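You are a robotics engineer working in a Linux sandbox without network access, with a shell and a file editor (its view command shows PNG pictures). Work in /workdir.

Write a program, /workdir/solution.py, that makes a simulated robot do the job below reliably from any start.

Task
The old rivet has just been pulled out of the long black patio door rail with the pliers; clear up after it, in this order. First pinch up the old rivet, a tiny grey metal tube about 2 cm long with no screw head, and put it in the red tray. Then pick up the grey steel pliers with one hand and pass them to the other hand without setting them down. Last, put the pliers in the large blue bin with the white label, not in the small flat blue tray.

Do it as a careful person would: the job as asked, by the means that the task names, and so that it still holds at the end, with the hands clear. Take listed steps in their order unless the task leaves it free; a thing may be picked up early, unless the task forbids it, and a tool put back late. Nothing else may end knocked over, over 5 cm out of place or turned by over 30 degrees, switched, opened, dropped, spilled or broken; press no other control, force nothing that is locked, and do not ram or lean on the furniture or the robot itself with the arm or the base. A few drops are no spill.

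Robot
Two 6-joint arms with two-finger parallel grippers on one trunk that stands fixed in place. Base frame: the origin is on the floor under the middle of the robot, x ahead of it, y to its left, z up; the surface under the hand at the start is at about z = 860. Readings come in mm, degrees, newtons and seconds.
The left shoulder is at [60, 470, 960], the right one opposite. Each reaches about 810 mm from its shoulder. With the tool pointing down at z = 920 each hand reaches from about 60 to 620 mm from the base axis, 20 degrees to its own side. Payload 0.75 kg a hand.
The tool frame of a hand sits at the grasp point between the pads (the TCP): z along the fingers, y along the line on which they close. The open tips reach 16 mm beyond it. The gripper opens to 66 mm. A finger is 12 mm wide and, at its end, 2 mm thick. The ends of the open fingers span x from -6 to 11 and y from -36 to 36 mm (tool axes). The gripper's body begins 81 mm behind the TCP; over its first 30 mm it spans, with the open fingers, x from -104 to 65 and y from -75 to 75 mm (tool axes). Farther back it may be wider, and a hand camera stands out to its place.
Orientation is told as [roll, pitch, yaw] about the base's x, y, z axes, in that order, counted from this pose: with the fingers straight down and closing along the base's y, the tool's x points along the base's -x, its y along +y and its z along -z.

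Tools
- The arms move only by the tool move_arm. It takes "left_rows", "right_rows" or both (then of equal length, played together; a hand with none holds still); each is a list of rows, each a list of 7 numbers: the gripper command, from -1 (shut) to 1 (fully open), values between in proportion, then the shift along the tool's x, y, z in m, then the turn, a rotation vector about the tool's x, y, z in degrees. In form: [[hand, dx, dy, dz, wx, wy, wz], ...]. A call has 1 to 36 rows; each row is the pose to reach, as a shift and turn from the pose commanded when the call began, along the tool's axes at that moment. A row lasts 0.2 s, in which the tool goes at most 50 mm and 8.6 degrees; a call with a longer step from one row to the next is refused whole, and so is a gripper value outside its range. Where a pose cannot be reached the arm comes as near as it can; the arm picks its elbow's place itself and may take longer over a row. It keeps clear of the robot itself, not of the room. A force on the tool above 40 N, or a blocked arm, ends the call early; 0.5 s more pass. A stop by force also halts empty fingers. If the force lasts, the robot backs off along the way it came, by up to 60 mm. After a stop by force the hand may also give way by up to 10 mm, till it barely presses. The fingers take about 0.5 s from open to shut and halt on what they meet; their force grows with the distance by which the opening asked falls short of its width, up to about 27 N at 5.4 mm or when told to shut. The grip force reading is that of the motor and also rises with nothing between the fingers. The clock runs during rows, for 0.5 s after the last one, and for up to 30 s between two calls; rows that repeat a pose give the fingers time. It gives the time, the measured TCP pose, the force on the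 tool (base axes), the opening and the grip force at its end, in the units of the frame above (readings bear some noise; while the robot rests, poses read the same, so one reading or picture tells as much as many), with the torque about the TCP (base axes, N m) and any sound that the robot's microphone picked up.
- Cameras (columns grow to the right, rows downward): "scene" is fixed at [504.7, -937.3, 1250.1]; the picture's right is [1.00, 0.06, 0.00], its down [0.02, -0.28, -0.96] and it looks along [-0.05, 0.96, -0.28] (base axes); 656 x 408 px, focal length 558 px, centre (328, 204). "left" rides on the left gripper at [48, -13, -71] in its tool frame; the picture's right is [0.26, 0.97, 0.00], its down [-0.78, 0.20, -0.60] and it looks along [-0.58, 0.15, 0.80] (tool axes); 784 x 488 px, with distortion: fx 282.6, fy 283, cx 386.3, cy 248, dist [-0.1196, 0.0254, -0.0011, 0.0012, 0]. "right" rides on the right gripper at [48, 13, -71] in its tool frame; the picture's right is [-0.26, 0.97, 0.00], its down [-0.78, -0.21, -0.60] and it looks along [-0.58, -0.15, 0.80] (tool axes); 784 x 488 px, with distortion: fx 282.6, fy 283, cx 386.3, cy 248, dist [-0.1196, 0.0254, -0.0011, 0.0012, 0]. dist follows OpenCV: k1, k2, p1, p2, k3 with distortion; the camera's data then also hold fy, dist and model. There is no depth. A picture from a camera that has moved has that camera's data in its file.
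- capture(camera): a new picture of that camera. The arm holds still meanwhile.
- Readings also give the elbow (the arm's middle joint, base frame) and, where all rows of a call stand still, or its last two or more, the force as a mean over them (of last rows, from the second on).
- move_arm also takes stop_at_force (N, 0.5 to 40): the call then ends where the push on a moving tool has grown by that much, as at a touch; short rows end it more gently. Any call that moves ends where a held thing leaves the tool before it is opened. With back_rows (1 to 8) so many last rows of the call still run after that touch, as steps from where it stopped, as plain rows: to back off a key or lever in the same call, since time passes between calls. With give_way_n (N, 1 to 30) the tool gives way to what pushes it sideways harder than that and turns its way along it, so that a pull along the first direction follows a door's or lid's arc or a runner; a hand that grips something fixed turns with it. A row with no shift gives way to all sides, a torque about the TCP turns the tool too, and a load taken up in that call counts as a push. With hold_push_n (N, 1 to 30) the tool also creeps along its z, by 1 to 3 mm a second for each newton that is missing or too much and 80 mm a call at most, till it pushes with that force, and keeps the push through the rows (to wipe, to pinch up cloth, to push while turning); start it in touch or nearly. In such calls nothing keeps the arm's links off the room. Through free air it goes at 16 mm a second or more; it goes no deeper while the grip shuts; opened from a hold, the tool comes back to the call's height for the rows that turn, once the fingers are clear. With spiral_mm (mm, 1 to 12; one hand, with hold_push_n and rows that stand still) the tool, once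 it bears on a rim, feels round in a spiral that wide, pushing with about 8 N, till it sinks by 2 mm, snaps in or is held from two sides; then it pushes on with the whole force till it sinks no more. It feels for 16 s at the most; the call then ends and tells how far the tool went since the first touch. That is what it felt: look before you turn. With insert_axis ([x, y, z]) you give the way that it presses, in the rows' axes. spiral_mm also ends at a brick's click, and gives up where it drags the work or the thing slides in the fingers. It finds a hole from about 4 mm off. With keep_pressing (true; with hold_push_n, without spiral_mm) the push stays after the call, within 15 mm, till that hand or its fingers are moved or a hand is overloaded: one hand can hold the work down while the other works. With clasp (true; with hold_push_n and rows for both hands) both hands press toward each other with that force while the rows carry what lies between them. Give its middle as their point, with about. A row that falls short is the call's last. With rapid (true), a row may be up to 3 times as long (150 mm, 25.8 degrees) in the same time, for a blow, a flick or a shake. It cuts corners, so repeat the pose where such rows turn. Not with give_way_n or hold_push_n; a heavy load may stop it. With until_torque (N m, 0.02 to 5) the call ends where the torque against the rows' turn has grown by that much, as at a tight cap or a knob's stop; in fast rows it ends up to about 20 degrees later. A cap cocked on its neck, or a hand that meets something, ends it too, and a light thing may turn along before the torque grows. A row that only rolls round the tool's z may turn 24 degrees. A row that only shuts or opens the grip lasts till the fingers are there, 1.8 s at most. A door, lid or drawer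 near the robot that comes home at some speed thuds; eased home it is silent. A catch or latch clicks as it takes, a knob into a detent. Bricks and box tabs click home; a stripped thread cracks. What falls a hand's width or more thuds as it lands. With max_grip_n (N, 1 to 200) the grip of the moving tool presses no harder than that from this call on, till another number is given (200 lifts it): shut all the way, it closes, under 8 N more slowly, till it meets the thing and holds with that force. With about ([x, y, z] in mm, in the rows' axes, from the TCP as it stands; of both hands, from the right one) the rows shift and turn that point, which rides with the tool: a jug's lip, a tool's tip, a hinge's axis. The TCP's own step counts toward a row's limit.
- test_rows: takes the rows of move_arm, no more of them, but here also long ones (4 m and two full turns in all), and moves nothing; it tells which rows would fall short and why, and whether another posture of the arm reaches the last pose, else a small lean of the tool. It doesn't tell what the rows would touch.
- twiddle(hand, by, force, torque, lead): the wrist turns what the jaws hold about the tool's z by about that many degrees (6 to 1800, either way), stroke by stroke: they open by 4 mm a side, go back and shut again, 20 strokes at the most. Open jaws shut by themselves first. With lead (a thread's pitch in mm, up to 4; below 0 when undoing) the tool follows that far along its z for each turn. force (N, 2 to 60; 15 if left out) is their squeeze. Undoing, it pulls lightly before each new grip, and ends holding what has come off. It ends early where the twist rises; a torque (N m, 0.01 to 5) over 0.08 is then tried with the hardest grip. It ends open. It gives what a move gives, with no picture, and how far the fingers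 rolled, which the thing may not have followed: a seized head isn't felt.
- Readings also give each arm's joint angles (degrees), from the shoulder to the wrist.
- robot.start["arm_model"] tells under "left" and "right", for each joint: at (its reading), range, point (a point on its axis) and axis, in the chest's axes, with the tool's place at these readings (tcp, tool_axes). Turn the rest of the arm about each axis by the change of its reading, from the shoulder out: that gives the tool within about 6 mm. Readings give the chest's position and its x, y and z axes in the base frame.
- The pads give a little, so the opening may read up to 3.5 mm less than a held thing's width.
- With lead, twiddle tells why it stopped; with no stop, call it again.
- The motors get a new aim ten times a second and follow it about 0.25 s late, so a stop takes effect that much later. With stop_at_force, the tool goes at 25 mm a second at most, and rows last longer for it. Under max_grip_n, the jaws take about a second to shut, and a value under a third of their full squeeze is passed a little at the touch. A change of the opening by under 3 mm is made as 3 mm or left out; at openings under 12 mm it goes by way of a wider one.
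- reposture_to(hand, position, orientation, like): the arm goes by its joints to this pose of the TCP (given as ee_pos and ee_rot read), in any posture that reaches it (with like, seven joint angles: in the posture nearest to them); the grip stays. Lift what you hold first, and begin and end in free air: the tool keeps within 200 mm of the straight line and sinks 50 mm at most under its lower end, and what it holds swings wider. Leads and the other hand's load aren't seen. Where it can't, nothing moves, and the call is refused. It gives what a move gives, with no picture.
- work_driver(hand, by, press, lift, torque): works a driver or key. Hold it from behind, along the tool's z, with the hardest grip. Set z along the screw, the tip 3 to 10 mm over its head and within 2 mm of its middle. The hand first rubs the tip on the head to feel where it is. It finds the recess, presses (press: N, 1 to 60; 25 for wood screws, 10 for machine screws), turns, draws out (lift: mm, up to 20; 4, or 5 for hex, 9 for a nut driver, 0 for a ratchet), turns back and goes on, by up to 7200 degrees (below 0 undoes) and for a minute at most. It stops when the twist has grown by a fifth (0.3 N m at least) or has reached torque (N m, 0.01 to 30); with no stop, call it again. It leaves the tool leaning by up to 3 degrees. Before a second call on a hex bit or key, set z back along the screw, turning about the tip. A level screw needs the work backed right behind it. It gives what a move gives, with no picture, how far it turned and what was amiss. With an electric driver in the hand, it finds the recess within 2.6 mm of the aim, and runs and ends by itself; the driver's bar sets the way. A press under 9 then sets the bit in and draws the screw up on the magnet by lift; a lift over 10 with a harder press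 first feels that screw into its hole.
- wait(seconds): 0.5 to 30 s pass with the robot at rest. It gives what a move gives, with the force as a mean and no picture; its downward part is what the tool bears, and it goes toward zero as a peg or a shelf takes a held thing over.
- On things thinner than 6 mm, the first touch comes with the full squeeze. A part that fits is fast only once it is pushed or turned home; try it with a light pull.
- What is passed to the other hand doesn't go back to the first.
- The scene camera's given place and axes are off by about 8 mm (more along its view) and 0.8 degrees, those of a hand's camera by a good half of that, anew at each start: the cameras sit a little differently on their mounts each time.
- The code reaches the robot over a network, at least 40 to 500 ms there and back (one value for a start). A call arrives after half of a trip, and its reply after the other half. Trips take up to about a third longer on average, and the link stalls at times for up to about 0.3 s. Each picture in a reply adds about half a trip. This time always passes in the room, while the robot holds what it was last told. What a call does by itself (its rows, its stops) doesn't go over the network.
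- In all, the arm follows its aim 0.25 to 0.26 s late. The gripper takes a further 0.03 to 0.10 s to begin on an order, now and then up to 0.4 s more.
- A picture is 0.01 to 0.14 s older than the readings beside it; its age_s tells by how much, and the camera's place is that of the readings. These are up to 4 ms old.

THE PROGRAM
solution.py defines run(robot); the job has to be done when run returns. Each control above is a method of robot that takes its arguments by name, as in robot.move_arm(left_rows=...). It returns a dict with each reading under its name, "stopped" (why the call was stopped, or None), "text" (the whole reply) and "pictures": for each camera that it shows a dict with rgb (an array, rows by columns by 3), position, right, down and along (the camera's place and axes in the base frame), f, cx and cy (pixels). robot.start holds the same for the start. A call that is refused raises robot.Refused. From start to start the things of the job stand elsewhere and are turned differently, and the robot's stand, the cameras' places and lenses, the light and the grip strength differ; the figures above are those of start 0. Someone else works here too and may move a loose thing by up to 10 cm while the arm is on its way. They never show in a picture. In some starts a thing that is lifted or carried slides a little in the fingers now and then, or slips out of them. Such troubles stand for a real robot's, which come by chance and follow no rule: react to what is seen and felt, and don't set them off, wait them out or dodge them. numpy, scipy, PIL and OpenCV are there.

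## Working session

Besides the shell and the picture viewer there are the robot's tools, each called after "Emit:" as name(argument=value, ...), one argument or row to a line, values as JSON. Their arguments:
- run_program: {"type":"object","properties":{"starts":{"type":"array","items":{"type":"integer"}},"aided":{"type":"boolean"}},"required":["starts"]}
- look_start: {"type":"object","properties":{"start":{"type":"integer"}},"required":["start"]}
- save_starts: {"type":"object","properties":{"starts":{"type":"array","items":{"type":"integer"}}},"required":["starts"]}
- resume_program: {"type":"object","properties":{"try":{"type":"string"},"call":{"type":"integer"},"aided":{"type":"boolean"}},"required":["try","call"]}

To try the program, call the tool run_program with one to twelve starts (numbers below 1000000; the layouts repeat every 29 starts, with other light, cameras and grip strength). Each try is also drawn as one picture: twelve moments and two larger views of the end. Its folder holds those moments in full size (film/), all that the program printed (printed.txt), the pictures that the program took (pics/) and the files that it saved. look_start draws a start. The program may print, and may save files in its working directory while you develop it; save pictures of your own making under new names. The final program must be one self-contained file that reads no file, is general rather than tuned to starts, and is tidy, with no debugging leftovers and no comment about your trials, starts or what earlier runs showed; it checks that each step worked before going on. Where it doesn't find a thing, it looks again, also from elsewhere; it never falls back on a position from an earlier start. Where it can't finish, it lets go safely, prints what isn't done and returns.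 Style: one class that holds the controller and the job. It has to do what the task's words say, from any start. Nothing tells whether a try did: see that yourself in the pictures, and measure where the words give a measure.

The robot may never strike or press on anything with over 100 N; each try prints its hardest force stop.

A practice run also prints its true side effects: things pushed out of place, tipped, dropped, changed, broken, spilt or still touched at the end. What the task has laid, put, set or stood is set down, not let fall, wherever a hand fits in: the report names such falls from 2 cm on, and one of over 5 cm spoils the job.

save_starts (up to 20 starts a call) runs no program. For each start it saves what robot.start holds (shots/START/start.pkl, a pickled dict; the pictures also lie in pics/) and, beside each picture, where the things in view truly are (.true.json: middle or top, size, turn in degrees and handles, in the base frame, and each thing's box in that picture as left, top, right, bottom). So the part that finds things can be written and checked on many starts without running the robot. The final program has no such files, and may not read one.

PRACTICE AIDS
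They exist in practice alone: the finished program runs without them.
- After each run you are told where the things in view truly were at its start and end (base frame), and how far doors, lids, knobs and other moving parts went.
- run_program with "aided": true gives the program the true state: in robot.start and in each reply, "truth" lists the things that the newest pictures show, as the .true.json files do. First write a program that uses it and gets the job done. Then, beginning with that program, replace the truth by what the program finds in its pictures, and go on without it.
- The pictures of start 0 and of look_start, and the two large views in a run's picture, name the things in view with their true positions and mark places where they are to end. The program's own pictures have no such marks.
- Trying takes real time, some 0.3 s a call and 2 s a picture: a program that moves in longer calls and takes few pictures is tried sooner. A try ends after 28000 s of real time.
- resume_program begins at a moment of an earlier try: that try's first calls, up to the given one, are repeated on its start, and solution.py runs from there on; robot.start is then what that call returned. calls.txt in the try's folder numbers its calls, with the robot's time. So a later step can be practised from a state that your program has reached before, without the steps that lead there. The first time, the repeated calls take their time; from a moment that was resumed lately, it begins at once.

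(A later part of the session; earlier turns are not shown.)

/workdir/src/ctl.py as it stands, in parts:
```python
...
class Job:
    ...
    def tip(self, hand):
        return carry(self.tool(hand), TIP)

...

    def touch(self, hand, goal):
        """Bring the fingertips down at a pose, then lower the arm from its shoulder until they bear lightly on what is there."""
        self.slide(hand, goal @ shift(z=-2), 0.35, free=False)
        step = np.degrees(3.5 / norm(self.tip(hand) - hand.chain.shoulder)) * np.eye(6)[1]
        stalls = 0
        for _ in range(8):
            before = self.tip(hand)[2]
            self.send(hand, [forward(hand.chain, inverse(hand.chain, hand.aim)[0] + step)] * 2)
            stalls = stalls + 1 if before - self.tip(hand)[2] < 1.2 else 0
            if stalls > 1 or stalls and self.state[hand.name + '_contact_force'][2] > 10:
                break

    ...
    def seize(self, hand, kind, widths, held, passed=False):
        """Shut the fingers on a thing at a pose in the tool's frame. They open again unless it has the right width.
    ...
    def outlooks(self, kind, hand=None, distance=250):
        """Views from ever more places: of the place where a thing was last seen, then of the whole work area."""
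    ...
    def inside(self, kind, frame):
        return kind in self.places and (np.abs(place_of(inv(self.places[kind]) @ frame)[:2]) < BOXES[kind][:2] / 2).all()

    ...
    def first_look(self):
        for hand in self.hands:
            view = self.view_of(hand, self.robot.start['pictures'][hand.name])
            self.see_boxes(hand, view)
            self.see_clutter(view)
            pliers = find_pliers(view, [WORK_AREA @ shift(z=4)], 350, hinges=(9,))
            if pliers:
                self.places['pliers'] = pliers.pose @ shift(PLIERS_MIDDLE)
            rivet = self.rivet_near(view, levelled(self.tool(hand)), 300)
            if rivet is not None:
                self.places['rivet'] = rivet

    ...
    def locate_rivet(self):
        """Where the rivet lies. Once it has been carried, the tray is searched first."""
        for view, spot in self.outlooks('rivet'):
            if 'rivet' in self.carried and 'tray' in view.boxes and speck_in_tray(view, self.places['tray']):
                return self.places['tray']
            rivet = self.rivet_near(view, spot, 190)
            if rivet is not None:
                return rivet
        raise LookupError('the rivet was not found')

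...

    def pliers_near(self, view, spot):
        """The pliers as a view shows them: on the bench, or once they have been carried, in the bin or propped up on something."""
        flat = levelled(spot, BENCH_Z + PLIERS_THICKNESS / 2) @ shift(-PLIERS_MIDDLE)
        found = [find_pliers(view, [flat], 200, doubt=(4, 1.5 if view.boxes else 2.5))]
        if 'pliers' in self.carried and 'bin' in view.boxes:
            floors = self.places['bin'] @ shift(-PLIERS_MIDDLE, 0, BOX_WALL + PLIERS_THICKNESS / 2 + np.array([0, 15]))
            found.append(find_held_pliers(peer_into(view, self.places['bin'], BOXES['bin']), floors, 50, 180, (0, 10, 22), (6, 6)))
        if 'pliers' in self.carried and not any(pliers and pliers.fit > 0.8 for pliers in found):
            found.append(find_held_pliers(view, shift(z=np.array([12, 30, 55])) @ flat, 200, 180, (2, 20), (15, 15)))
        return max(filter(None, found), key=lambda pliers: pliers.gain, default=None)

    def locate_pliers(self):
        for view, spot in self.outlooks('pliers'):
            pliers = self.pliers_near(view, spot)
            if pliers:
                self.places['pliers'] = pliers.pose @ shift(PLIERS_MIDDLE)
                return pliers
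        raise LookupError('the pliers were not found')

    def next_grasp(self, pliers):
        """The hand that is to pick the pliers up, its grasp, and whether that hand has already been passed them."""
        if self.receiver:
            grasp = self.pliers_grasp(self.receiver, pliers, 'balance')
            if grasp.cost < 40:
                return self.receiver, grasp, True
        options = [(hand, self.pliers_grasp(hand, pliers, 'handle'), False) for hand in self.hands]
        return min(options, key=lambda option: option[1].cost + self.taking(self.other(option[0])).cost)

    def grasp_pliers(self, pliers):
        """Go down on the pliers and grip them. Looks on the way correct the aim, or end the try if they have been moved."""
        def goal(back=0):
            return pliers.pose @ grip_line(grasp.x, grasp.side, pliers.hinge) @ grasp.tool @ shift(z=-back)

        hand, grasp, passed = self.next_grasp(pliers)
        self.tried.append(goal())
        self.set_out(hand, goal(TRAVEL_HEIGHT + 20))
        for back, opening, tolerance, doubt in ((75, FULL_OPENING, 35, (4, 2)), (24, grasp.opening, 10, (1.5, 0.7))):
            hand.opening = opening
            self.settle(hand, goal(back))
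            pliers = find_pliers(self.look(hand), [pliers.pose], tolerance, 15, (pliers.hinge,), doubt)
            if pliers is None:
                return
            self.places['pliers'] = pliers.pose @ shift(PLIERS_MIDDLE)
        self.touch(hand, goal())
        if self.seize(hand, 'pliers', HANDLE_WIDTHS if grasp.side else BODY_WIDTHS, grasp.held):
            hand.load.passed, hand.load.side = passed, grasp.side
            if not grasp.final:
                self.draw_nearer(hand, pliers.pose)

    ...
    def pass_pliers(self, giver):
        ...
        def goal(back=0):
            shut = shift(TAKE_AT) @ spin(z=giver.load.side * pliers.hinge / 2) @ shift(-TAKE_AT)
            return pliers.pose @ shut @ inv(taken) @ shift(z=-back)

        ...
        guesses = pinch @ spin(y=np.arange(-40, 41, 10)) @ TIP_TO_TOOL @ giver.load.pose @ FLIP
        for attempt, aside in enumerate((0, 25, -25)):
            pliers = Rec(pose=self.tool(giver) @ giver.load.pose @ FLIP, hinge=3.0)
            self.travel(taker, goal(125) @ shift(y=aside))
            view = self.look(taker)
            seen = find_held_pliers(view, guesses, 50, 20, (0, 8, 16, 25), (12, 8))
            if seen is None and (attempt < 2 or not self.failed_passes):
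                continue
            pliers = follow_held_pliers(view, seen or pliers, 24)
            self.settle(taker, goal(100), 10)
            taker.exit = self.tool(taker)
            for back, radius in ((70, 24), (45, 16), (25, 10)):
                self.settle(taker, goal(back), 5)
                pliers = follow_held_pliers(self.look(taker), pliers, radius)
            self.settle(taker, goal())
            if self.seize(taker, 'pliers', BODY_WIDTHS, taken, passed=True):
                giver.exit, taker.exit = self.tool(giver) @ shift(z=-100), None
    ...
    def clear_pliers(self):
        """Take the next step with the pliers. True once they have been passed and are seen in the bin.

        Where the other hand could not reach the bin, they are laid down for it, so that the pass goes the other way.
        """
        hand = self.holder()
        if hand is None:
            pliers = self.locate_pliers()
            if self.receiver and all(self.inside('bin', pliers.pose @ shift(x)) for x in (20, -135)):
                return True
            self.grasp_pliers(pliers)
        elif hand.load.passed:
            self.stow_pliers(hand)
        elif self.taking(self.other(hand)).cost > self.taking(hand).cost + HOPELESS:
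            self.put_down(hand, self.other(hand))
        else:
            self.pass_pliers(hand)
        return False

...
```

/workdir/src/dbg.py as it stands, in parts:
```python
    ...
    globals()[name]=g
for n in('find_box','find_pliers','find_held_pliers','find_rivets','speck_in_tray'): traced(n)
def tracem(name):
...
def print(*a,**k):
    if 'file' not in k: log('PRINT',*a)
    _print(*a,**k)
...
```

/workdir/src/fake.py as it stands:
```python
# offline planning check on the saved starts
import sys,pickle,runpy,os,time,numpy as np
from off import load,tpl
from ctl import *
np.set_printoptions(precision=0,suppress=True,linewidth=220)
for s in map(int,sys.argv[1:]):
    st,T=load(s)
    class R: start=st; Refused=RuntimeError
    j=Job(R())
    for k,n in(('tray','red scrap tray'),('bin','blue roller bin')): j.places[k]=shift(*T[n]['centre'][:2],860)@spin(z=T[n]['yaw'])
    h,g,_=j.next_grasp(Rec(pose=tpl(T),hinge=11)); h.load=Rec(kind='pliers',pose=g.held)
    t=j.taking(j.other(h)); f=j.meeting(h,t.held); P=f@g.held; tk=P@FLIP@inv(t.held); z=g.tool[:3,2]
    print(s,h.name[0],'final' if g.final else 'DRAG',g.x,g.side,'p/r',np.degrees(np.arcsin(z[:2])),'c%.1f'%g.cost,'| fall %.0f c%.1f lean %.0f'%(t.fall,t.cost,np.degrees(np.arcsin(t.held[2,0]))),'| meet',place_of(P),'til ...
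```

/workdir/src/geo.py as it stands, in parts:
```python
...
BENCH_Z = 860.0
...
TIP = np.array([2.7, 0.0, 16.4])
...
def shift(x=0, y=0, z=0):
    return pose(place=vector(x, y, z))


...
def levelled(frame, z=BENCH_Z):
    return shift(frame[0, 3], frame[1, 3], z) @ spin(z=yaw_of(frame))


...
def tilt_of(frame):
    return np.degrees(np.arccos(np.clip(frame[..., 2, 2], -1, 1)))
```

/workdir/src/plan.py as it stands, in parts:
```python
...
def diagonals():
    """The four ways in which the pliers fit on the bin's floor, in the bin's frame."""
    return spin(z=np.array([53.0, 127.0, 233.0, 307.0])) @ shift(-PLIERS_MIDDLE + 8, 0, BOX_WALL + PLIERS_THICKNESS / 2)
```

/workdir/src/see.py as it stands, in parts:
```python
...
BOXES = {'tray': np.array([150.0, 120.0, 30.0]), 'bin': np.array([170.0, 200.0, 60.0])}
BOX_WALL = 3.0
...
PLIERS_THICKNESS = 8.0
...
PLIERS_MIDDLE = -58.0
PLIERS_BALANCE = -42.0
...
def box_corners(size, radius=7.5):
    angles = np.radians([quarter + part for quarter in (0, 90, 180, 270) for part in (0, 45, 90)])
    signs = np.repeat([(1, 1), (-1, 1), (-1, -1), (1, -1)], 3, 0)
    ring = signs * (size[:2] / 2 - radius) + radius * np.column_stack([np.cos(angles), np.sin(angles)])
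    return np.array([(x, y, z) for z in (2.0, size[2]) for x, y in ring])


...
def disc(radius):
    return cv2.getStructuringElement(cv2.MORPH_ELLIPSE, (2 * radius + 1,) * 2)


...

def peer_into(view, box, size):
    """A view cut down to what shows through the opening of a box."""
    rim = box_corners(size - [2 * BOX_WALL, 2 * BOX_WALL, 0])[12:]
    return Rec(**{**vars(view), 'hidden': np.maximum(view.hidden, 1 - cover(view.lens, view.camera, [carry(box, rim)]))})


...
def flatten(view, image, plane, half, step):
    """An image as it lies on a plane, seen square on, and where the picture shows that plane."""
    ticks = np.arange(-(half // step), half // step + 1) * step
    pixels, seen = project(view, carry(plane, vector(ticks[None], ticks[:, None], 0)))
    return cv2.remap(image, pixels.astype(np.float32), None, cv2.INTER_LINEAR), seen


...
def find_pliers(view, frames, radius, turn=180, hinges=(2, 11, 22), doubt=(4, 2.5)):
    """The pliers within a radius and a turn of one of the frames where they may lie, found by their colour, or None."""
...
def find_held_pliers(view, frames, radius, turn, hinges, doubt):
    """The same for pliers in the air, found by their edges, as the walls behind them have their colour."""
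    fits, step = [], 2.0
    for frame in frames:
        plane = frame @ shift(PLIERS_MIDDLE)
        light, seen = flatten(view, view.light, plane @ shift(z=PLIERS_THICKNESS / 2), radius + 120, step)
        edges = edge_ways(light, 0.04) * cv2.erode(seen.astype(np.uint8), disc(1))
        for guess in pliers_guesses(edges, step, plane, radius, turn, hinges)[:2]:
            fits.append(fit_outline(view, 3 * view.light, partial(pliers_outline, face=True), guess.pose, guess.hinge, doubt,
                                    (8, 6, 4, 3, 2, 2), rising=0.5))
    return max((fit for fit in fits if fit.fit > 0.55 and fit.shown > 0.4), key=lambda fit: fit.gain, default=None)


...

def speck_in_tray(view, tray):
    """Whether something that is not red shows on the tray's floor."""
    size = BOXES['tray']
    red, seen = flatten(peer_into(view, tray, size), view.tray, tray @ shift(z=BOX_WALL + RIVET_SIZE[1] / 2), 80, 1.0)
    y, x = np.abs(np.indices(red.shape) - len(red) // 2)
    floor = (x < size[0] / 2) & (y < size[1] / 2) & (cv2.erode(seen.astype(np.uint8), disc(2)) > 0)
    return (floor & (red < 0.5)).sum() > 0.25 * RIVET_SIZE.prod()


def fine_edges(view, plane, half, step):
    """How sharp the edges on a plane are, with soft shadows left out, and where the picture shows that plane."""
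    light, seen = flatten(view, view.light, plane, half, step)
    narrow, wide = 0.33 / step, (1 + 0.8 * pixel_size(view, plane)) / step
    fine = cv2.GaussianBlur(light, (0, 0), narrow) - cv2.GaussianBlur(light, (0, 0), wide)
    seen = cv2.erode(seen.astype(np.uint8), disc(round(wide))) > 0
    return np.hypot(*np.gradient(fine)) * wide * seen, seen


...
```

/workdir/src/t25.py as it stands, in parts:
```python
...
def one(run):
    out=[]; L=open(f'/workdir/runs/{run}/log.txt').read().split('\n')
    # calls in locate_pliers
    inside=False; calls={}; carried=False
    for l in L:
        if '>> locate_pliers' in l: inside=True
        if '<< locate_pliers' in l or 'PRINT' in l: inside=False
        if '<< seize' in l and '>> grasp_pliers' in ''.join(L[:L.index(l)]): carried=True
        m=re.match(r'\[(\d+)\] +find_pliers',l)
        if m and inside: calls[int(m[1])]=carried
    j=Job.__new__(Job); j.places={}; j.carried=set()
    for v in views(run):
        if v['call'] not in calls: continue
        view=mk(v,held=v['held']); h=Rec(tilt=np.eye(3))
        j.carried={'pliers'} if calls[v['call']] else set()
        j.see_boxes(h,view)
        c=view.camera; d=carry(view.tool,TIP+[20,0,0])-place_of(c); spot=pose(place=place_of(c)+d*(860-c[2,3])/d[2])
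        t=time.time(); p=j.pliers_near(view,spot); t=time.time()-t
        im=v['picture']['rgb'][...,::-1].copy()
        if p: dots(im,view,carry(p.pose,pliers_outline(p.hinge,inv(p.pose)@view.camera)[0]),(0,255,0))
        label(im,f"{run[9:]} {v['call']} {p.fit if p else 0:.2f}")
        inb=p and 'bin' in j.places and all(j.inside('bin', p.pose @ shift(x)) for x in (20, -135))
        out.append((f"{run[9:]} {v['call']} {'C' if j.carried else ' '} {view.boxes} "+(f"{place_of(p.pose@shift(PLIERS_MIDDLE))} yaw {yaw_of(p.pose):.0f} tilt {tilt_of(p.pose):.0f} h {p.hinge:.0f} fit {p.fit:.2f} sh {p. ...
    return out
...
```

```bash
cd /workdir/src; cp see.py see_v4.py; cp ctl.py ctl_v4.py; python3 - <<'E'
s=open('ctl.py').read()
a=s.index("    def pliers_near(self"); b=s.index("    def next_grasp(self")
s=s[:a]+'''    def pliers_near(self, view, spot):
        """The pliers as a view shows them: on the bench, or once they have been carried, in the bin or propped up on something."""
        flat = levelled(spot, BENCH_Z + PLIERS_THICKNESS / 2) @ shift(-PLIERS_MIDDLE)
        found = [pliers_by_colour(view, [flat], 200, doubt=(4, 1.5 if view.boxes else 2.5))]
        if 'pliers' in self.carried and 'bin' in view.boxes:
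            floors = self.places['bin'] @ shift(-PLIERS_MIDDLE, 0, BOX_WALL + PLIERS_THICKNESS / 2 + np.array([0, 15]))
            found.append(pliers_by_edges(peer_into(view, self.places['bin'], 'bin'), floors, 50, 180, (0, 10, 22), (6, 6)))
        if 'pliers' in self.carried and not any(pliers and pliers.fit > 0.75 for pliers in found):
            found.append(pliers_by_colour(view, shift(z=np.array([12, 35, 60])) @ flat, 200, doubt=(15, 15)))
        return max((pliers for pliers in found if pliers and pliers.fit > 0.62), key=lambda pliers: pliers.gain, default=None)

    def locate_pliers(self):
        """Where the pliers lie. If their shape can't be made out after they were left in the bin, steel in the bin will do."""
        for count, (view, spot) in enumerate(self.outlooks('pliers')):
            pliers = self.pliers_near(view, spot)
            if not pliers and self.receiver and count and 'bin' in view.boxes and foreign_area(view, self.places['bin'], 'bin') > 1000:
                pliers = Rec(pose=self.places['bin'] @ diagonals()[0], hinge=0.0)
            if pliers:
                self.places['pliers'] = pliers.pose @ shift(PLIERS_MIDDLE)
                return pliers
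        raise LookupError('the pliers were not found')

'''+s[b:]
s=s.replace("""            if self.receiver and all(self.inside('bin', pliers.pose @ shift(x)) for x in (20, -135)):
                return True
""","""            balance = pliers.pose @ shift(PLIERS_BALANCE)
            if self.receiver and self.inside('bin', balance) and balance[2, 3] < self.places['bin'][2, 3] + 45:
                return True
""")
s=s.replace("and speck_in_tray(view, self.places['tray']):","and foreign_area(view, self.places['tray'], 'tray') > 30:")
s=s.replace('find_held_pliers','pliers_by_edges').replace('follow_held_pliers','follow_pliers').replace('find_pliers(','pliers_by_colour(')
open('ctl.py','w').write(s)
s=open('see.py').read()
s=s.replace('find_held_pliers','pliers_by_edges').replace('follow_held_pliers','follow_pliers').replace('find_pliers(','pliers_by_colour(')
s=s.replace('"""The same for pliers in the air, found by their edges, as the walls behind them have their colour."""','"""The same by the edges of their near face: in the air the walls have their colour, and in the bin they mirror its blue."""')
a=s.index("def speck_in_tray"); b=s.index("def fine_edges")
s=s[:a]+'''def foreign_area(view, box, kind):
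    """How many square mm of the floor of the tray or the bin are seen to lack its colour."""
    colour, seen = flatten(peer_into(view, box, kind), getattr(view, kind), box @ shift(z=BOX_WALL + 3), 100, 1.0)
    y, x = np.abs(np.indices(colour.shape) - len(colour) // 2)
    floor = (x < BOXES[kind][0] / 2) & (y < BOXES[kind][1] / 2) & (cv2.erode(seen.astype(np.uint8), disc(2)) > 0)
    return (floor & (colour < 0.5)).sum()


'''+s[b:]
s=s.replace('''def peer_into(view, box, size):
    """A view cut down to what shows through the opening of a box."""
    rim = box_corners(size - [''','''def peer_into(view, box, kind):
    """A view cut down to what shows through the opening of a box."""
    rim = box_corners(BOXES[kind] - [''')
open('see.py','w').write(s)
s=open('dbg.py').read()
s=s.replace("('find_box','find_pliers','find_held_pliers','find_rivets','speck_in_tray')","('find_box','pliers_by_colour','pliers_by_edges','find_rivets','foreign_area')")
open('dbg.py','w').write(s)
s=open('t25.py').read()
s=s.replace("r'\\[(\\d+)\\] +find_pliers'","r'\\[(\\d+)\\] +(find_pliers|pliers_by_colour)'").replace("+f' {t:.1f}s'","+f' {t:.1f}s area {foreign_area(view,j.places[\"bin\"],\"bin\") if \"bin\" in view.boxes else None}'")
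open('t25.py','w').write(s)
E
time python3 t25.py | grep " C "; grep -n "speck\|find_pliers\|held_pliers" see.py ctl.py plan.py
```

```text
10 74 C ['bin'] [550.1  28.5 869.5] yaw 137 tilt 4 h -2 fit 0.91 sh 0.94 g 24 IN 2.0s area 4483
10 76 C ['bin'] [540.9  25.8 880.7] yaw 136 tilt 2 h 2 fit 0.70 sh 0.71 g 6 IN 4.4s area 2264
10 79 C ['bin'] [551.6  28.  872.8] yaw 140 tilt 4 h -0 fit 0.92 sh 0.75 g 16 IN 1.8s area 3260
101 102 C ['bin'] None 4.3s area 3876
101 104 C ['bin', 'tray'] [584.8  51.7 862. ] yaw 164 tilt 2 h 9 fit 0.63 sh 0.81 g 2  4.2s area 2894
101 108 C ['bin'] None 4.2s area 2408
101 111 C ['bin'] None 4.0s area 3470
101 114 C ['bin'] None 3.9s area 3531
101 117 C ['tray', 'bin'] None 3.9s area 3719
101 119 C ['tray', 'bin'] None 4.0s area 188
101 121 C [] None 3.2s area None
101 123 C [] None 3.3s area None
101 126 C ['bin'] None 4.1s area 4395
101 129 C ['bin'] None 4.0s area 2296
101 132 C ['bin', 'tray'] None 4.4s area 317
101 135 C ['tray', 'bin'] None 4.3s area 1685
101 137 C ['tray', 'bin'] None 4.4s area 3630
101 139 C ['tray'] None 3.6s area None
101 141 C [] None 3.9s area None
102 70 C ['bin', 'tray'] [524.4 111.  871.1] yaw 130 tilt 5 h -0 fit 0.96 sh 1.00 g 29 IN 2.0s area 4785
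103 62 C ['tray'] [ 699.5 -182.5  862.5] yaw 100 tilt 0 h 1 fit 0.90 sh 0.90 g 18  0.9s area None
103 107 C ['bin'] [575.8  58.1 870.6] yaw 144 tilt 3 h -1 fit 0.91 sh 0.84 g 21 IN 1.7s area 3648
103 109 C ['bin', 'tray'] [550.9  61.3 880.1] yaw 145 tilt 1 h 0 fit 0.71 sh 0.59 g 5 IN 4.7s area 1252
103 113 C ['bin', 'tray'] [579.1  53.1 868.6] yaw 142 tilt 0 h 0 fit 0.89 sh 0.92 g 18 IN 1.8s area 3638
105 71 C ['bin'] [487.1  38.7 868.8] yaw 145 tilt 3 h -1 fit 0.95 sh 0.99 g 27 IN 1.8s area 4082
105 73 C ['bin', 'tray'] [461.2  42.9 878.4] yaw 148 tilt 1 h -1 fit 0.71 sh 0.73 g 6 IN 4.4s area 2370
105 76 C ['bin'] [494.5  44.4 867.4] yaw 148 tilt 2 h 0 fit 0.95 sh 0.92 g 15 IN 1.8s area 3624
107 73 C ['bin'] [561.5  16.2 870.5] yaw 118 tilt 3 h -1 fit 0.94 sh 1.00 g 28 IN 1.9s area 4484
107 75 C ['bin'] [567.5  11.  866.2] yaw 116 tilt 2 h -1 fit 0.69 sh 0.69 g 7 IN 4.4s area 1751
107 78 C ['bin'] [552.9  19.6 868.7] yaw 114 tilt 1 h -0 fit 0.93 sh 0.61 g 14 IN 1.7s area 2830
108 74 C ['bin'] [539.3  73.4 866.4] yaw 134 tilt 3 h -0 fit 0.96 sh 1.00 g 24 IN 1.8s area 3900
109 70 C ['bin'] [530.9   0.9 881.3] yaw 120 tilt 2 h 1 fit 0.66 sh 1.00 g 10 IN 4.3s area 4336
109 72 C ['bin', 'tray'] None 4.5s area 1560
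109 75 C ['bin'] [532.   13.6 874.6] yaw 122 tilt 2 h -0 fit 0.94 sh 0.67 g 15 IN 1.7s area 2969
17 67 C ['tray'] [ 572.6 -199.5  863.5] yaw 37 tilt 1 h 24 fit 0.95 sh 1.00 g 28  0.9s area None
17 112 C ['bin', 'tray'] [543.5 178.7 868.4] yaw 153 tilt 3 h 0 fit 0.96 sh 1.00 g 26 IN 1.9s area 4237
8 76 C ['bin', 'tray'] [601.3 207.2 868.9] yaw 141 tilt 4 h -0 fit 0.93 sh 0.96 g 23 IN 1.8s area 3734
26 62 C ['bin', 'tray'] [ 557.8 -195.8  863.3] yaw -87 tilt 1 h 8 fit 0.96 sh 1.00 g 28  1.7s area 0
26 107 C ['bin'] [523.2  14.4 872.4] yaw 134 tilt 3 h 1 fit 0.79 sh 0.98 g 18 IN 1.7s area 4242
real	1m32.760s
user	2m43.113s
sys	0m9.428s
```

```bash
cd /workdir/src; python3 - <<'E'
s=open('ctl.py').read()
old=s[s.index("            if not pliers and self.receiver and count"):s.index("            if pliers:\n                self.places['pliers'] = pliers.pose @ shift(PLIERS_MIDDLE)\n                return pliers")]
new="""            filled = self.receiver and 'bin' in view.boxes and foreign_area(view, self.places['bin'], 'bin') > 1000
            if filled and not (pliers and pliers.fit > 0.7):
                pliers = Rec(pose=self.places['bin'] @ diagonals()[0], hinge=0.0) if count else None
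"""
s=s.replace(old,new)
s=s.replace('''    def touch(self, hand, goal):''','''    def touch(self, hand, goal, steps=8):''').replace('''        for _ in range(8):
            before = self.tip(hand)[2]''','''        for _ in range(steps):
            before = self.tip(hand)[2]''')
s=s.replace('''        hand, grasp, passed = self.next_grasp(pliers)
        self.tried.append(goal())''','''        hand, grasp, passed = self.next_grasp(pliers)
        propped = goal()[2, 3] > BENCH_Z + TIP[2] + 12 or tilt_of(pliers.pose) > 7
        self.tried.append(goal())''')
s=s.replace("tolerance, 15, (pliers.hinge,), doubt)","tolerance, 15, (pliers.hinge,), (8, 6) if propped else doubt)")
s=s.replace('''        self.touch(hand, goal())
        if self.seize(hand, 'pliers', HANDLE''','''        self.touch(hand, goal(), 3 if propped else 8)
        if self.seize(hand, 'pliers', HANDLE''')
open('ctl.py','w').write(s)
E
python3 build.py geo.py see.py plan.py ctl.py dbg.py; python3 -c "
for s in range(110,160): print(s,s%29,end='; ')"; python3 fake.py 0 7 19 | cut -c1-150
```

```text
110 23; 111 24; 112 25; 113 26; 114 27; 115 28; 116 0; 117 1; 118 2; 119 3; 120 4; 121 5; 122 6; 123 7; 124 8; 125 9; 126 10; 127 11; 128 12; 129 13; 130 14; 131 15; 132 16; 133 17; 134 18; 135 19; 136 20; 137 21; 138 22; 139 23; 140 24; 141 25; 142 26; 143 27; 144 28; 145 0; 146 1; 147 2; 148 3; 149 4; 150 5; 151 6; 152 7; 153 8; 154 9; 155 10; 156 11; 157 12; 158 13; 159 14; 0 r final -76.0 1.0 p/r [-5.  0.] c0.5 | fall 21 c13.1 lean -32 | meet [ 480.  -16. 1081.] tilt 20 [ 28.  36.  76. 125.  75.  71.] [  35.   37.   72. 
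7 r final -76.0 -1.0 p/r [0. 0.] c0.0 | fall 25 c17.6 lean -28 | meet [ 402.  -23. 1079.] tilt 10 [ 43.   6. 112. 136.  49.  25.] [  38.   36.   78.  
19 r DRAG -10.0 0.0 p/r [-35.   0.] c8.6 | fall 9 c2.2 lean -8 | meet [ 480.  -37. 1079.] tilt 10 [  30.   38.   85.  127.   81. -132.] [  36.   40.  
```

Emit:
run_program(
  starts=[110,111,112,113,114,115,116,118,123,128,135,136],
)

```text
start 110: the program ran to its end; ended at 229 s after 77 calls; force stops 0; side effects: none; picture: runs/014_start110/film.png
truly, at the start (base frame, mm): old hollow rivet middle [370.0, -30.0, 862.0], turned -90.0 degrees; red scrap tray middle [412.0, -168.0, 875.0], turned -76.0 degrees; slip-joint pliers middle [669.0, -204.0, 866.0], turned -175.0 degrees; blue roller bin middle [532.0, 71.0, 890.0], turned 0.0 degrees; old slotted screw middle [379.0, 154.0, 898.0], turned 0.0 degrees; worn door roller middle [369.0, 192.0, 896.0], turned -91.0 degrees; worn wheel at the rail's vice end middle [359.0, 213.0, 897.0], turned to 0.0 degrees (shut 0.0, open 360.0); driver chuck middle [353.0, -328.0, 885.0], turned to -0.0 degrees (shut 0.0, open 360.0); torque collar middle [352.0, -356.0, 885.0], turned to 80.0 degrees (shut 0.0, open 240.0); direction switch middle [319.0, -406.0, 885.0], slid to 14.0 (shut 0.0, open 14.0); driver trigger middle [389.0, -394.0, 885.0], slid to -0.0 (shut 0.0, open 8.0); cordless driver middle [399.0, -420.0, 885.0], turned 86.0 degrees; deck board offcut middle [388.0, 334.0, 872.0], turned -90.0 degrees; pliers handle middle [660.0, -229.0, 864.0], turned to 11.0 degrees (shut 0.0, open 26.0)
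truly, at the end (base frame, mm): old hollow rivet middle [415.0, -173.0, 866.0], turned -47.0 degrees; red scrap tray middle [414.0, -170.0, 875.0], turned -76.0 degrees; slip-joint pliers middle [525.0, 69.0, 869.0], turned 128.0 degrees; blue roller bin middle [532.0, 71.0, 890.0], turned 0.0 degrees; direction switch middle [319.0, -406.0, 885.0], slid to 14.0 (shut 0.0, open 14.0); torque collar middle [352.0, -356.0, 885.0], turned to 80.0 degrees (shut 0.0, open 240.0); driver chuck middle [353.0, -328.0, 885.0], turned to -0.0 degrees (shut 0.0, open 360.0); cordless driver middle [399.0, -420.0, 885.0], turned 86.0 degrees; driver trigger middle [389.0, -394.0, 885.0], slid to -0.0 (shut 0.0, open 8.0); deck board offcut middle [388.0, 334.0, 872.0], turned -90.0 degrees; orange front battery latch middle [493.0, -398.0, 885.0], turned to -0.0 degrees (shut 0.0, open 7.0); patio door rail middle [379.0, 570.0, 898.0], turned -90.0 degrees; orange-latched battery middle [483.0, -426.0, 885.0], turned 86.0 degrees
truly, parts that move: worn wheel at the rail's vice end turns from 0 (shut) to 360 (open) degrees: 0 at the start, 0 to 0 on the way, 0 at the end; driver chuck turns from 0 (shut) to 360 (open) degrees: -0 at the start, -0 to -0 on the way, -0 at the end; torque collar turns from 0 (shut) to 240 (open) degrees: 80 at the start, 80 to 80 on the way, 80 at the end; direction switch slides from 0 (shut) to 14 (open) mm: 14 at the start, 14 to 14 on the way, 14 at the end; driver trigger slides from 0 (shut) to 8 (open) mm: -0 at the start, -0 to -0 on the way, -0 at the end; pliers handle turns from 0 (shut) to 26 (open) degrees: 11 at the start, -0 to 26 on the way, -0 at the end; nylon roller wheel turns from 0 (shut) to 360 (open) degrees: -0 at the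 start, -0 to -0 on the way, -0 at the end; orange front battery latch turns from 0 (shut) to 7 (open) degrees: -0 at the start, -0 to -0 on the way, -0 at the end
Done: put the rivet in the red tray
Done: pass the pliers to the other hand
Done: put the pliers in the blue bin
Done: take the hands clear

start 111: the program ran to its end; ended at 214 s after 76 calls; force stops 0; side effects: none; picture: runs/014_start111/film.png
truly, at the start (base frame, mm): old hollow rivet middle [370.0, -80.0, 862.0], turned -90.0 degrees; red scrap tray middle [434.0, -241.0, 875.0], turned -86.0 degrees; slip-joint pliers middle [610.0, -312.0, 866.0], turned -154.0 degrees; blue roller bin middle [541.0, 82.0, 890.0], turned 92.0 degrees; old slotted screw middle [379.0, 104.0, 898.0], turned 0.0 degrees; worn wheel at the rail's vice end middle [359.0, 163.0, 897.0], turned to 0.0 degrees (shut 0.0, open 360.0); worn door roller middle [369.0, 142.0, 896.0], turned -91.0 degrees; driver chuck middle [353.0, -378.0, 885.0], turned to -0.0 degrees (shut 0.0, open 360.0); torque collar middle [352.0, -406.0, 885.0], turned to 80.0 degrees (shut 0.0, open 240.0); deck board offcut middle [388.0, 284.0, 872.0], turned -90.0 degrees; direction switch middle [319.0, -456.0, 885.0], slid to 14.0 (shut 0.0, open 14.0); driver trigger middle [389.0, -444.0, 885.0], slid to -0.0 (shut 0.0, open 8.0); cordless driver middle [399.0, -470.0, 885.0], turned 86.0 degrees; orange front battery latch middle [493.0, -448.0, 885.0], turned to -0.0 degrees (shut 0.0, open 7.0); orange-latched battery middle [483.0, -476.0, 885.0], turned 86.0 degrees; pliers handle middle [610.0, -339.0, 864.0], turned to 11.0 degrees (shut 0.0, open 26.0)
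truly, at the end (base frame, mm): old hollow rivet middle [433.0, -240.0, 866.0], turned -59.0 degrees; red scrap tray middle [433.0, -239.0, 875.0], turned -86.0 degrees; slip-joint pliers middle [530.0, 80.0, 869.0], turned 146.0 degrees; blue roller bin middle [541.0, 82.0, 890.0], turned 92.0 degrees; driver chuck middle [353.0, -378.0, 885.0], turned to -0.0 degrees (shut 0.0, open 360.0); torque collar middle [352.0, -406.0, 885.0], turned to 80.0 degrees (shut 0.0, open 240.0); direction switch middle [319.0, -456.0, 885.0], slid to 14.0 (shut 0.0, open 14.0); driver trigger middle [389.0, -444.0, 885.0], slid to -0.0 (shut 0.0, open 8.0); cordless driver middle [399.0, -470.0, 885.0], turned 86.0 degrees; deck board offcut middle [388.0, 284.0, 872.0], turned -90.0 degrees; patio door rail middle [379.0, 520.0, 898.0], turned -90.0 degrees; orange front battery latch middle [493.0, -448.0, 885.0], turned to -0.0 degrees (shut 0.0, open 7.0); orange-latched battery middle [483.0, -476.0, 885.0], turned 86.0 degrees; old slotted screw middle [379.0, 104.0, 898.0], turned 0.0 degrees; pliers handle middle [531.0, 97.0, 871.0], turned to 0.0 degrees (shut 0.0, open 26.0)
truly, parts that move: worn wheel at the rail's vice end turns from 0 (shut) to 360 (open) degrees: 0 at the start, 0 to 0 on the way, 0 at the end; driver chuck turns from 0 (shut) to 360 (open) degrees: -0 at the start, -0 to -0 on the way, -0 at the end; torque collar turns from 0 (shut) to 240 (open) degrees: 80 at the start, 80 to 80 on the way, 80 at the end; direction switch slides from 0 (shut) to 14 (open) mm: 14 at the start, 14 to 14 on the way, 14 at the end; driver trigger slides from 0 (shut) to 8 (open) mm: -0 at the start, -0 to -0 on the way, -0 at the end; orange front battery latch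 turns from 0 (shut) to 7 (open) degrees: -0 at the start, -0 to -0 on the way, -0 at the end; pliers handle turns from 0 (shut) to 26 (open) degrees: 11 at the start, -0 to 26 on the way, 0 at the end; nylon roller wheel turns from 0 (shut) to 360 (open) degrees: -0 at the start, -0 to -0 on the way, -0 at the end
Done: put the rivet in the red tray
Done: pass the pliers to the other hand
Done: put the pliers in the blue bin
Done: take the hands clear

start 112: the program ran to its end; ended at 205 s after 75 calls; force stops 0; side effects: none; picture: runs/014_start112/film.png
truly, at the start (base frame, mm): old hollow rivet middle [370.0, -80.0, 862.0], turned -90.0 degrees; red scrap tray middle [383.0, -224.0, 875.0], turned 174.0 degrees; slip-joint pliers middle [585.0, -223.0, 866.0], turned 143.0 degrees; blue roller bin middle [529.0, -21.0, 890.0], turned 85.0 degrees; patio door rail middle [379.0, 520.0, 898.0], turned -90.0 degrees; driver chuck middle [353.0, -378.0, 885.0], turned to -0.0 degrees (shut 0.0, open 360.0); torque collar middle [352.0, -406.0, 885.0], turned to 80.0 degrees (shut 0.0, open 240.0); deck board offcut middle [388.0, 284.0, 872.0], turned -90.0 degrees; direction switch middle [319.0, -456.0, 885.0], slid to 14.0 (shut 0.0, open 14.0); driver trigger middle [389.0, -444.0, 885.0], slid to -0.0 (shut 0.0, open 8.0); cordless driver middle [399.0, -470.0, 885.0], turned 86.0 degrees; orange front battery latch middle [493.0, -448.0, 885.0], turned to -0.0 degrees (shut 0.0, open 7.0); pliers handle middle [561.0, -235.0, 864.0], turned to 11.0 degrees (shut 0.0, open 26.0); orange-latched battery middle [483.0, -476.0, 885.0], turned 86.0 degrees; worn wheel at the rail's vice end middle [359.0, 163.0, 897.0], turned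 to 0.0 degrees (shut 0.0, open 360.0); worn door roller middle [369.0, 142.0, 896.0], turned -91.0 degrees
truly, at the end (base frame, mm): old hollow rivet middle [384.0, -226.0, 866.0], turned -51.0 degrees; red scrap tray middle [383.0, -224.0, 875.0], turned 174.0 degrees; slip-joint pliers middle [520.0, -18.0, 869.0], turned 137.0 degrees; blue roller bin middle [529.0, -21.0, 890.0], turned 85.0 degrees; driver chuck middle [353.0, -378.0, 885.0], turned to -0.0 degrees (shut 0.0, open 360.0); torque collar middle [352.0, -406.0, 885.0], turned to 80.0 degrees (shut 0.0, open 240.0); direction switch middle [319.0, -456.0, 885.0], slid to 14.0 (shut 0.0, open 14.0); driver trigger middle [389.0, -444.0, 885.0], slid to -0.0 (shut 0.0, open 8.0); cordless driver middle [399.0, -470.0, 885.0], turned 86.0 degrees; deck board offcut middle [388.0, 284.0, 872.0], turned -90.0 degrees; patio door rail middle [379.0, 520.0, 898.0], turned -90.0 degrees; worn wheel at the rail's vice end middle [359.0, 163.0, 897.0], turned to 0.0 degrees (shut 0.0, open 360.0); worn door roller middle [369.0, 142.0, 896.0], turned -91.0 degrees; orange front battery latch middle [493.0, -448.0, 885.0], turned to -0.0 degrees (shut 0.0, open 7.0); orange-latched battery middle [483.0, -476.0, 885.0], turned 86.0 degrees; old slotted screw middle [379.0, 104.0, 898.0], turned 0.0 degrees
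truly, parts that move: driver chuck turns from 0 (shut) to 360 (open) degrees: -0 at the start, -0 to -0 on the way, -0 at the end; torque collar turns from 0 (shut) to 240 (open) degrees: 80 at the start, 80 to 80 on the way, 80 at the end; direction switch slides from 0 (shut) to 14 (open) mm: 14 at the start, 14 to 14 on the way, 14 at the end; driver trigger slides from 0 (shut) to 8 (open) mm: -0 at the start, -0 to -0 on the way, -0 at the end; orange front battery latch turns from 0 (shut) to 7 (open) degrees: -0 at the start, -0 to -0 on the way, -0 at the end; pliers handle turns from 0 (shut) to 26 (open) degrees: 11 at the start, -0 to 26 on the way, 0 at the end; worn wheel at the rail's vice end turns from 0 (shut) to 360 (open) degrees: 0 at the start, 0 to 0 on the way, 0 at the end; steel roller wheel turns from 0 (shut) to 360 (open) degrees: -0 at the start, -0 to -0 on the way, -0 at the end
Done: put the rivet in the red tray
Done: pass the pliers to the other hand
Done: put the pliers in the blue bin
Done: take the hands clear

start 113: the program ran to its end; ended at 187 s after 73 calls; force stops 0; side effects: none; picture: runs/014_start113/film.png
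truly, at the start (base frame, mm): old hollow rivet middle [370.0, -30.0, 862.0], turned -90.0 degrees; red scrap tray middle [432.0, -251.0, 875.0], turned -82.0 degrees; slip-joint pliers middle [693.0, -236.0, 866.0], turned -109.0 degrees; blue roller bin middle [530.0, 14.0, 890.0], turned 81.0 degrees; old slotted screw middle [379.0, 154.0, 898.0], turned 0.0 degrees; worn door roller middle [369.0, 192.0, 896.0], turned -91.0 degrees; worn wheel at the rail's vice end middle [359.0, 213.0, 897.0], turned to 0.0 degrees (shut 0.0, open 360.0); driver chuck middle [353.0, -329.0, 885.0], turned to -0.0 degrees (shut 0.0, open 360.0); torque collar middle [351.0, -356.0, 885.0], turned to 80.0 degrees (shut 0.0, open 240.0); direction switch middle [319.0, -406.0, 885.0], slid to 14.0 (shut 0.0, open 14.0); driver trigger middle [389.0, -394.0, 885.0], slid to -0.0 (shut 0.0, open 8.0); cordless driver middle [399.0, -420.0, 885.0], turned 86.0 degrees; deck board offcut middle [388.0, 334.0, 872.0], turned -90.0 degrees; orange front battery latch middle [493.0, -398.0, 885.0], turned to -0.0 degrees (shut 0.0, open 7.0); orange-latched battery middle [483.0, -426.0, 885.0], turned 86.0 degrees; orange rear battery latch middle [489.0, -454.0, 885.0], turned to -0.0 degrees (shut 0.0, open 7.0)
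truly, at the end (base frame, mm): old hollow rivet middle [432.0, -249.0, 866.0], turned -58.0 degrees; red scrap tray middle [432.0, -251.0, 875.0], turned -82.0 degrees; slip-joint pliers middle [550.0, 100.0, 869.0], turned 132.0 degrees; blue roller bin middle [561.0, 98.0, 890.0], turned 79.0 degrees; direction switch middle [319.0, -406.0, 885.0], slid to 14.0 (shut 0.0, open 14.0); torque collar middle [351.0, -356.0, 885.0], turned to 80.0 degrees (shut 0.0, open 240.0); driver chuck middle [353.0, -329.0, 885.0], turned to -0.0 degrees (shut 0.0, open 360.0); cordless driver middle [399.0, -420.0, 885.0], turned 86.0 degrees; driver trigger middle [389.0, -394.0, 885.0], slid to -0.0 (shut 0.0, open 8.0); deck board offcut middle [388.0, 334.0, 872.0], turned -90.0 degrees; patio door rail middle [379.0, 570.0, 898.0], turned -90.0 degrees; orange front battery latch middle [493.0, -398.0, 885.0], turned to -0.0 degrees (shut 0.0, open 7.0); orange-latched battery middle [483.0, -426.0, 885.0], turned 86.0 degrees; orange rear battery latch middle [489.0, -454.0, 885.0], turned to -0.0 degrees (shut 0.0, open 7.0)
truly, parts that move: worn wheel at the rail's vice end turns from 0 (shut) to 360 (open) degrees: 0 at the start, 0 to 0 on the way, 0 at the end; driver chuck turns from 0 (shut) to 360 (open) degrees: -0 at the start, -0 to -0 on the way, -0 at the end; torque collar turns from 0 (shut) to 240 (open) degrees: 80 at the start, 80 to 80 on the way, 80 at the end; direction switch slides from 0 (shut) to 14 (open) mm: 14 at the start, 14 to 14 on the way, 14 at the end; driver trigger slides from 0 (shut) to 8 (open) mm: -0 at the start, -0 to -0 on the way, -0 at the end; orange front battery latch turns from 0 (shut) to 7 (open) degrees: -0 at the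 start, -0 to -0 on the way, -0 at the end; orange rear battery latch turns from 0 (shut) to 7 (open) degrees: -0 at the start, -0 to -0 on the way, -0 at the end; nylon roller wheel turns from 0 (shut) to 360 (open) degrees: -0 at the start, -0 to -0 on the way, -0 at the end
Done: put the rivet in the red tray
Done: pass the pliers to the other hand
Done: put the pliers in the blue bin
Done: take the hands clear

start 114: the program ran to its end; ended at 191 s after 76 calls; force stops 0; side effects: none; picture: runs/014_start114/film.png
truly, at the start (base frame, mm): old hollow rivet middle [370.0, -30.0, 862.0], turned -90.0 degrees; red scrap tray middle [417.0, -164.0, 875.0], turned -168.0 degrees; slip-joint pliers middle [647.0, -152.0, 866.0], turned 122.0 degrees; blue roller bin middle [549.0, 83.0, 890.0], turned 172.0 degrees; old slotted screw middle [379.0, 154.0, 898.0], turned 0.0 degrees; worn door roller middle [369.0, 192.0, 896.0], turned -91.0 degrees; worn wheel at the rail's vice end middle [359.0, 213.0, 897.0], turned to 0.0 degrees (shut 0.0, open 360.0); driver chuck middle [353.0, -329.0, 885.0], turned to -0.0 degrees (shut 0.0, open 360.0); torque collar middle [351.0, -356.0, 885.0], turned to 80.0 degrees (shut 0.0, open 240.0); deck board offcut middle [388.0, 334.0, 872.0], turned -90.0 degrees; direction switch middle [319.0, -406.0, 885.0], slid to 14.0 (shut 0.0, open 14.0); driver trigger middle [389.0, -394.0, 885.0], slid to -0.0 (shut 0.0, open 8.0); cordless driver middle [399.0, -420.0, 885.0], turned 86.0 degrees; pliers handle middle [620.0, -154.0, 864.0], turned to 11.0 degrees (shut 0.0, open 26.0); orange-latched battery middle [483.0, -426.0, 885.0], turned 86.0 degrees
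truly, at the end (base frame, mm): old hollow rivet middle [416.0, -163.0, 866.0], turned -49.0 degrees; red scrap tray middle [417.0, -164.0, 875.0], turned -168.0 degrees; slip-joint pliers middle [540.0, 80.0, 869.0], turned 117.0 degrees; blue roller bin middle [549.0, 83.0, 890.0], turned 172.0 degrees; direction switch middle [319.0, -406.0, 885.0], slid to 14.0 (shut 0.0, open 14.0); torque collar middle [351.0, -356.0, 885.0], turned to 80.0 degrees (shut 0.0, open 240.0); driver chuck middle [353.0, -329.0, 885.0], turned to -0.0 degrees (shut 0.0, open 360.0); cordless driver middle [399.0, -420.0, 885.0], turned 86.0 degrees; driver trigger middle [389.0, -394.0, 885.0], slid to -0.0 (shut 0.0, open 8.0); deck board offcut middle [388.0, 334.0, 872.0], turned -90.0 degrees; orange front battery latch middle [493.0, -398.0, 885.0], turned to -0.0 degrees (shut 0.0, open 7.0); patio door rail middle [379.0, 570.0, 898.0], turned -90.0 degrees; orange-latched battery middle [483.0, -426.0, 885.0], turned 86.0 degrees; orange rear battery latch middle [489.0, -454.0, 885.0], turned to -0.0 degrees (shut 0.0, open 7.0)
truly, parts that move: worn wheel at the rail's vice end turns from 0 (shut) to 360 (open) degrees: 0 at the start, 0 to 0 on the way, 0 at the end; driver chuck turns from 0 (shut) to 360 (open) degrees: -0 at the start, -0 to -0 on the way, -0 at the end; torque collar turns from 0 (shut) to 240 (open) degrees: 80 at the start, 80 to 80 on the way, 80 at the end; direction switch slides from 0 (shut) to 14 (open) mm: 14 at the start, 14 to 14 on the way, 14 at the end; driver trigger slides from 0 (shut) to 8 (open) mm: -0 at the start, -0 to -0 on the way, -0 at the end; pliers handle turns from 0 (shut) to 26 (open) degrees: 11 at the start, -0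 to 26 on the way, -0 at the end; nylon roller wheel turns from 0 (shut) to 360 (open) degrees: -0 at the start, -0 to -0 on the way, -0 at the end; steel roller wheel turns from 0 (shut) to 360 (open) degrees: -0 at the start, -0 to -0 on the way, -0 at the end
Done: put the rivet in the red tray
Done: pass the pliers to the other hand
Done: put the pliers in the blue bin
Done: take the hands clear

start 115: the program ran to its end; ended at 206 s after 72 calls; force stops 0; side effects: none; picture: runs/014_start115/film.png
truly, at the start (base frame, mm): old hollow rivet middle [370.0, -80.0, 862.0], turned -90.0 degrees; red scrap tray middle [433.0, -279.0, 875.0], turned -100.0 degrees; slip-joint pliers middle [670.0, -362.0, 866.0], turned -167.0 degrees; blue roller bin middle [554.0, 58.0, 890.0], turned 180.0 degrees; old slotted screw middle [379.0, 104.0, 898.0], turned 0.0 degrees; worn door roller middle [369.0, 142.0, 896.0], turned -91.0 degrees; worn wheel at the rail's vice end middle [359.0, 163.0, 897.0], turned to 0.0 degrees (shut 0.0, open 360.0); driver chuck middle [353.0, -379.0, 885.0], turned to -0.0 degrees (shut 0.0, open 360.0); torque collar middle [351.0, -406.0, 885.0], turned to 80.0 degrees (shut 0.0, open 240.0); direction switch middle [319.0, -456.0, 885.0], slid to 14.0 (shut 0.0, open 14.0); driver trigger middle [389.0, -444.0, 885.0], slid to -0.0 (shut 0.0, open 8.0); deck board offcut middle [388.0, 284.0, 872.0], turned -90.0 degrees; cordless driver middle [399.0, -470.0, 885.0], turned 86.0 degrees; orange front battery latch middle [493.0, -448.0, 885.0], turned to -0.0 degrees (shut 0.0, open 7.0); orange-latched battery middle [483.0, -476.0, 885.0], turned 86.0 degrees
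truly, at the end (base frame, mm): old hollow rivet middle [432.0, -279.0, 866.0], turned -63.0 degrees; red scrap tray middle [433.0, -279.0, 875.0], turned -100.0 degrees; slip-joint pliers middle [545.0, 61.0, 869.0], turned 125.0 degrees; blue roller bin middle [554.0, 58.0, 890.0], turned 180.0 degrees; driver chuck middle [353.0, -379.0, 885.0], turned to -0.0 degrees (shut 0.0, open 360.0); torque collar middle [351.0, -406.0, 885.0], turned to 80.0 degrees (shut 0.0, open 240.0); direction switch middle [319.0, -456.0, 885.0], slid to 14.0 (shut 0.0, open 14.0); driver trigger middle [389.0, -444.0, 885.0], slid to -0.0 (shut 0.0, open 8.0); cordless driver middle [399.0, -470.0, 885.0], turned 86.0 degrees; deck board offcut middle [388.0, 284.0, 872.0], turned -90.0 degrees; patio door rail middle [379.0, 520.0, 898.0], turned -90.0 degrees; orange front battery latch middle [493.0, -448.0, 885.0], turned to -0.0 degrees (shut 0.0, open 7.0); orange-latched battery middle [483.0, -476.0, 885.0], turned 86.0 degrees
truly, parts that move: worn wheel at the rail's vice end turns from 0 (shut) to 360 (open) degrees: 0 at the start, 0 to 0 on the way, 0 at the end; driver chuck turns from 0 (shut) to 360 (open) degrees: -0 at the start, -0 to -0 on the way, -0 at the end; torque collar turns from 0 (shut) to 240 (open) degrees: 80 at the start, 80 to 80 on the way, 80 at the end; direction switch slides from 0 (shut) to 14 (open) mm: 14 at the start, 14 to 14 on the way, 14 at the end; driver trigger slides from 0 (shut) to 8 (open) mm: -0 at the start, -0 to -0 on the way, -0 at the end; orange front battery latch turns from 0 (shut) to 7 (open) degrees: -0 at the start, -0 to -0 on the way, -0 at the end; nylon roller wheel turns from 0 (shut) to 360 (open) degrees: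 -0 at the start, -0 to -0 on the way, -0 at the end; steel roller wheel turns from 0 (shut) to 360 (open) degrees: -0 at the start, -0 to -0 on the way, -0 at the end
Done: put the rivet in the red tray
Done: pass the pliers to the other hand
Done: put the pliers in the blue bin
Done: take the hands clear

start 116: the program ran to its end; ended at 211 s after 75 calls; force stops 0; side effects: none; picture: runs/014_start116/film.png
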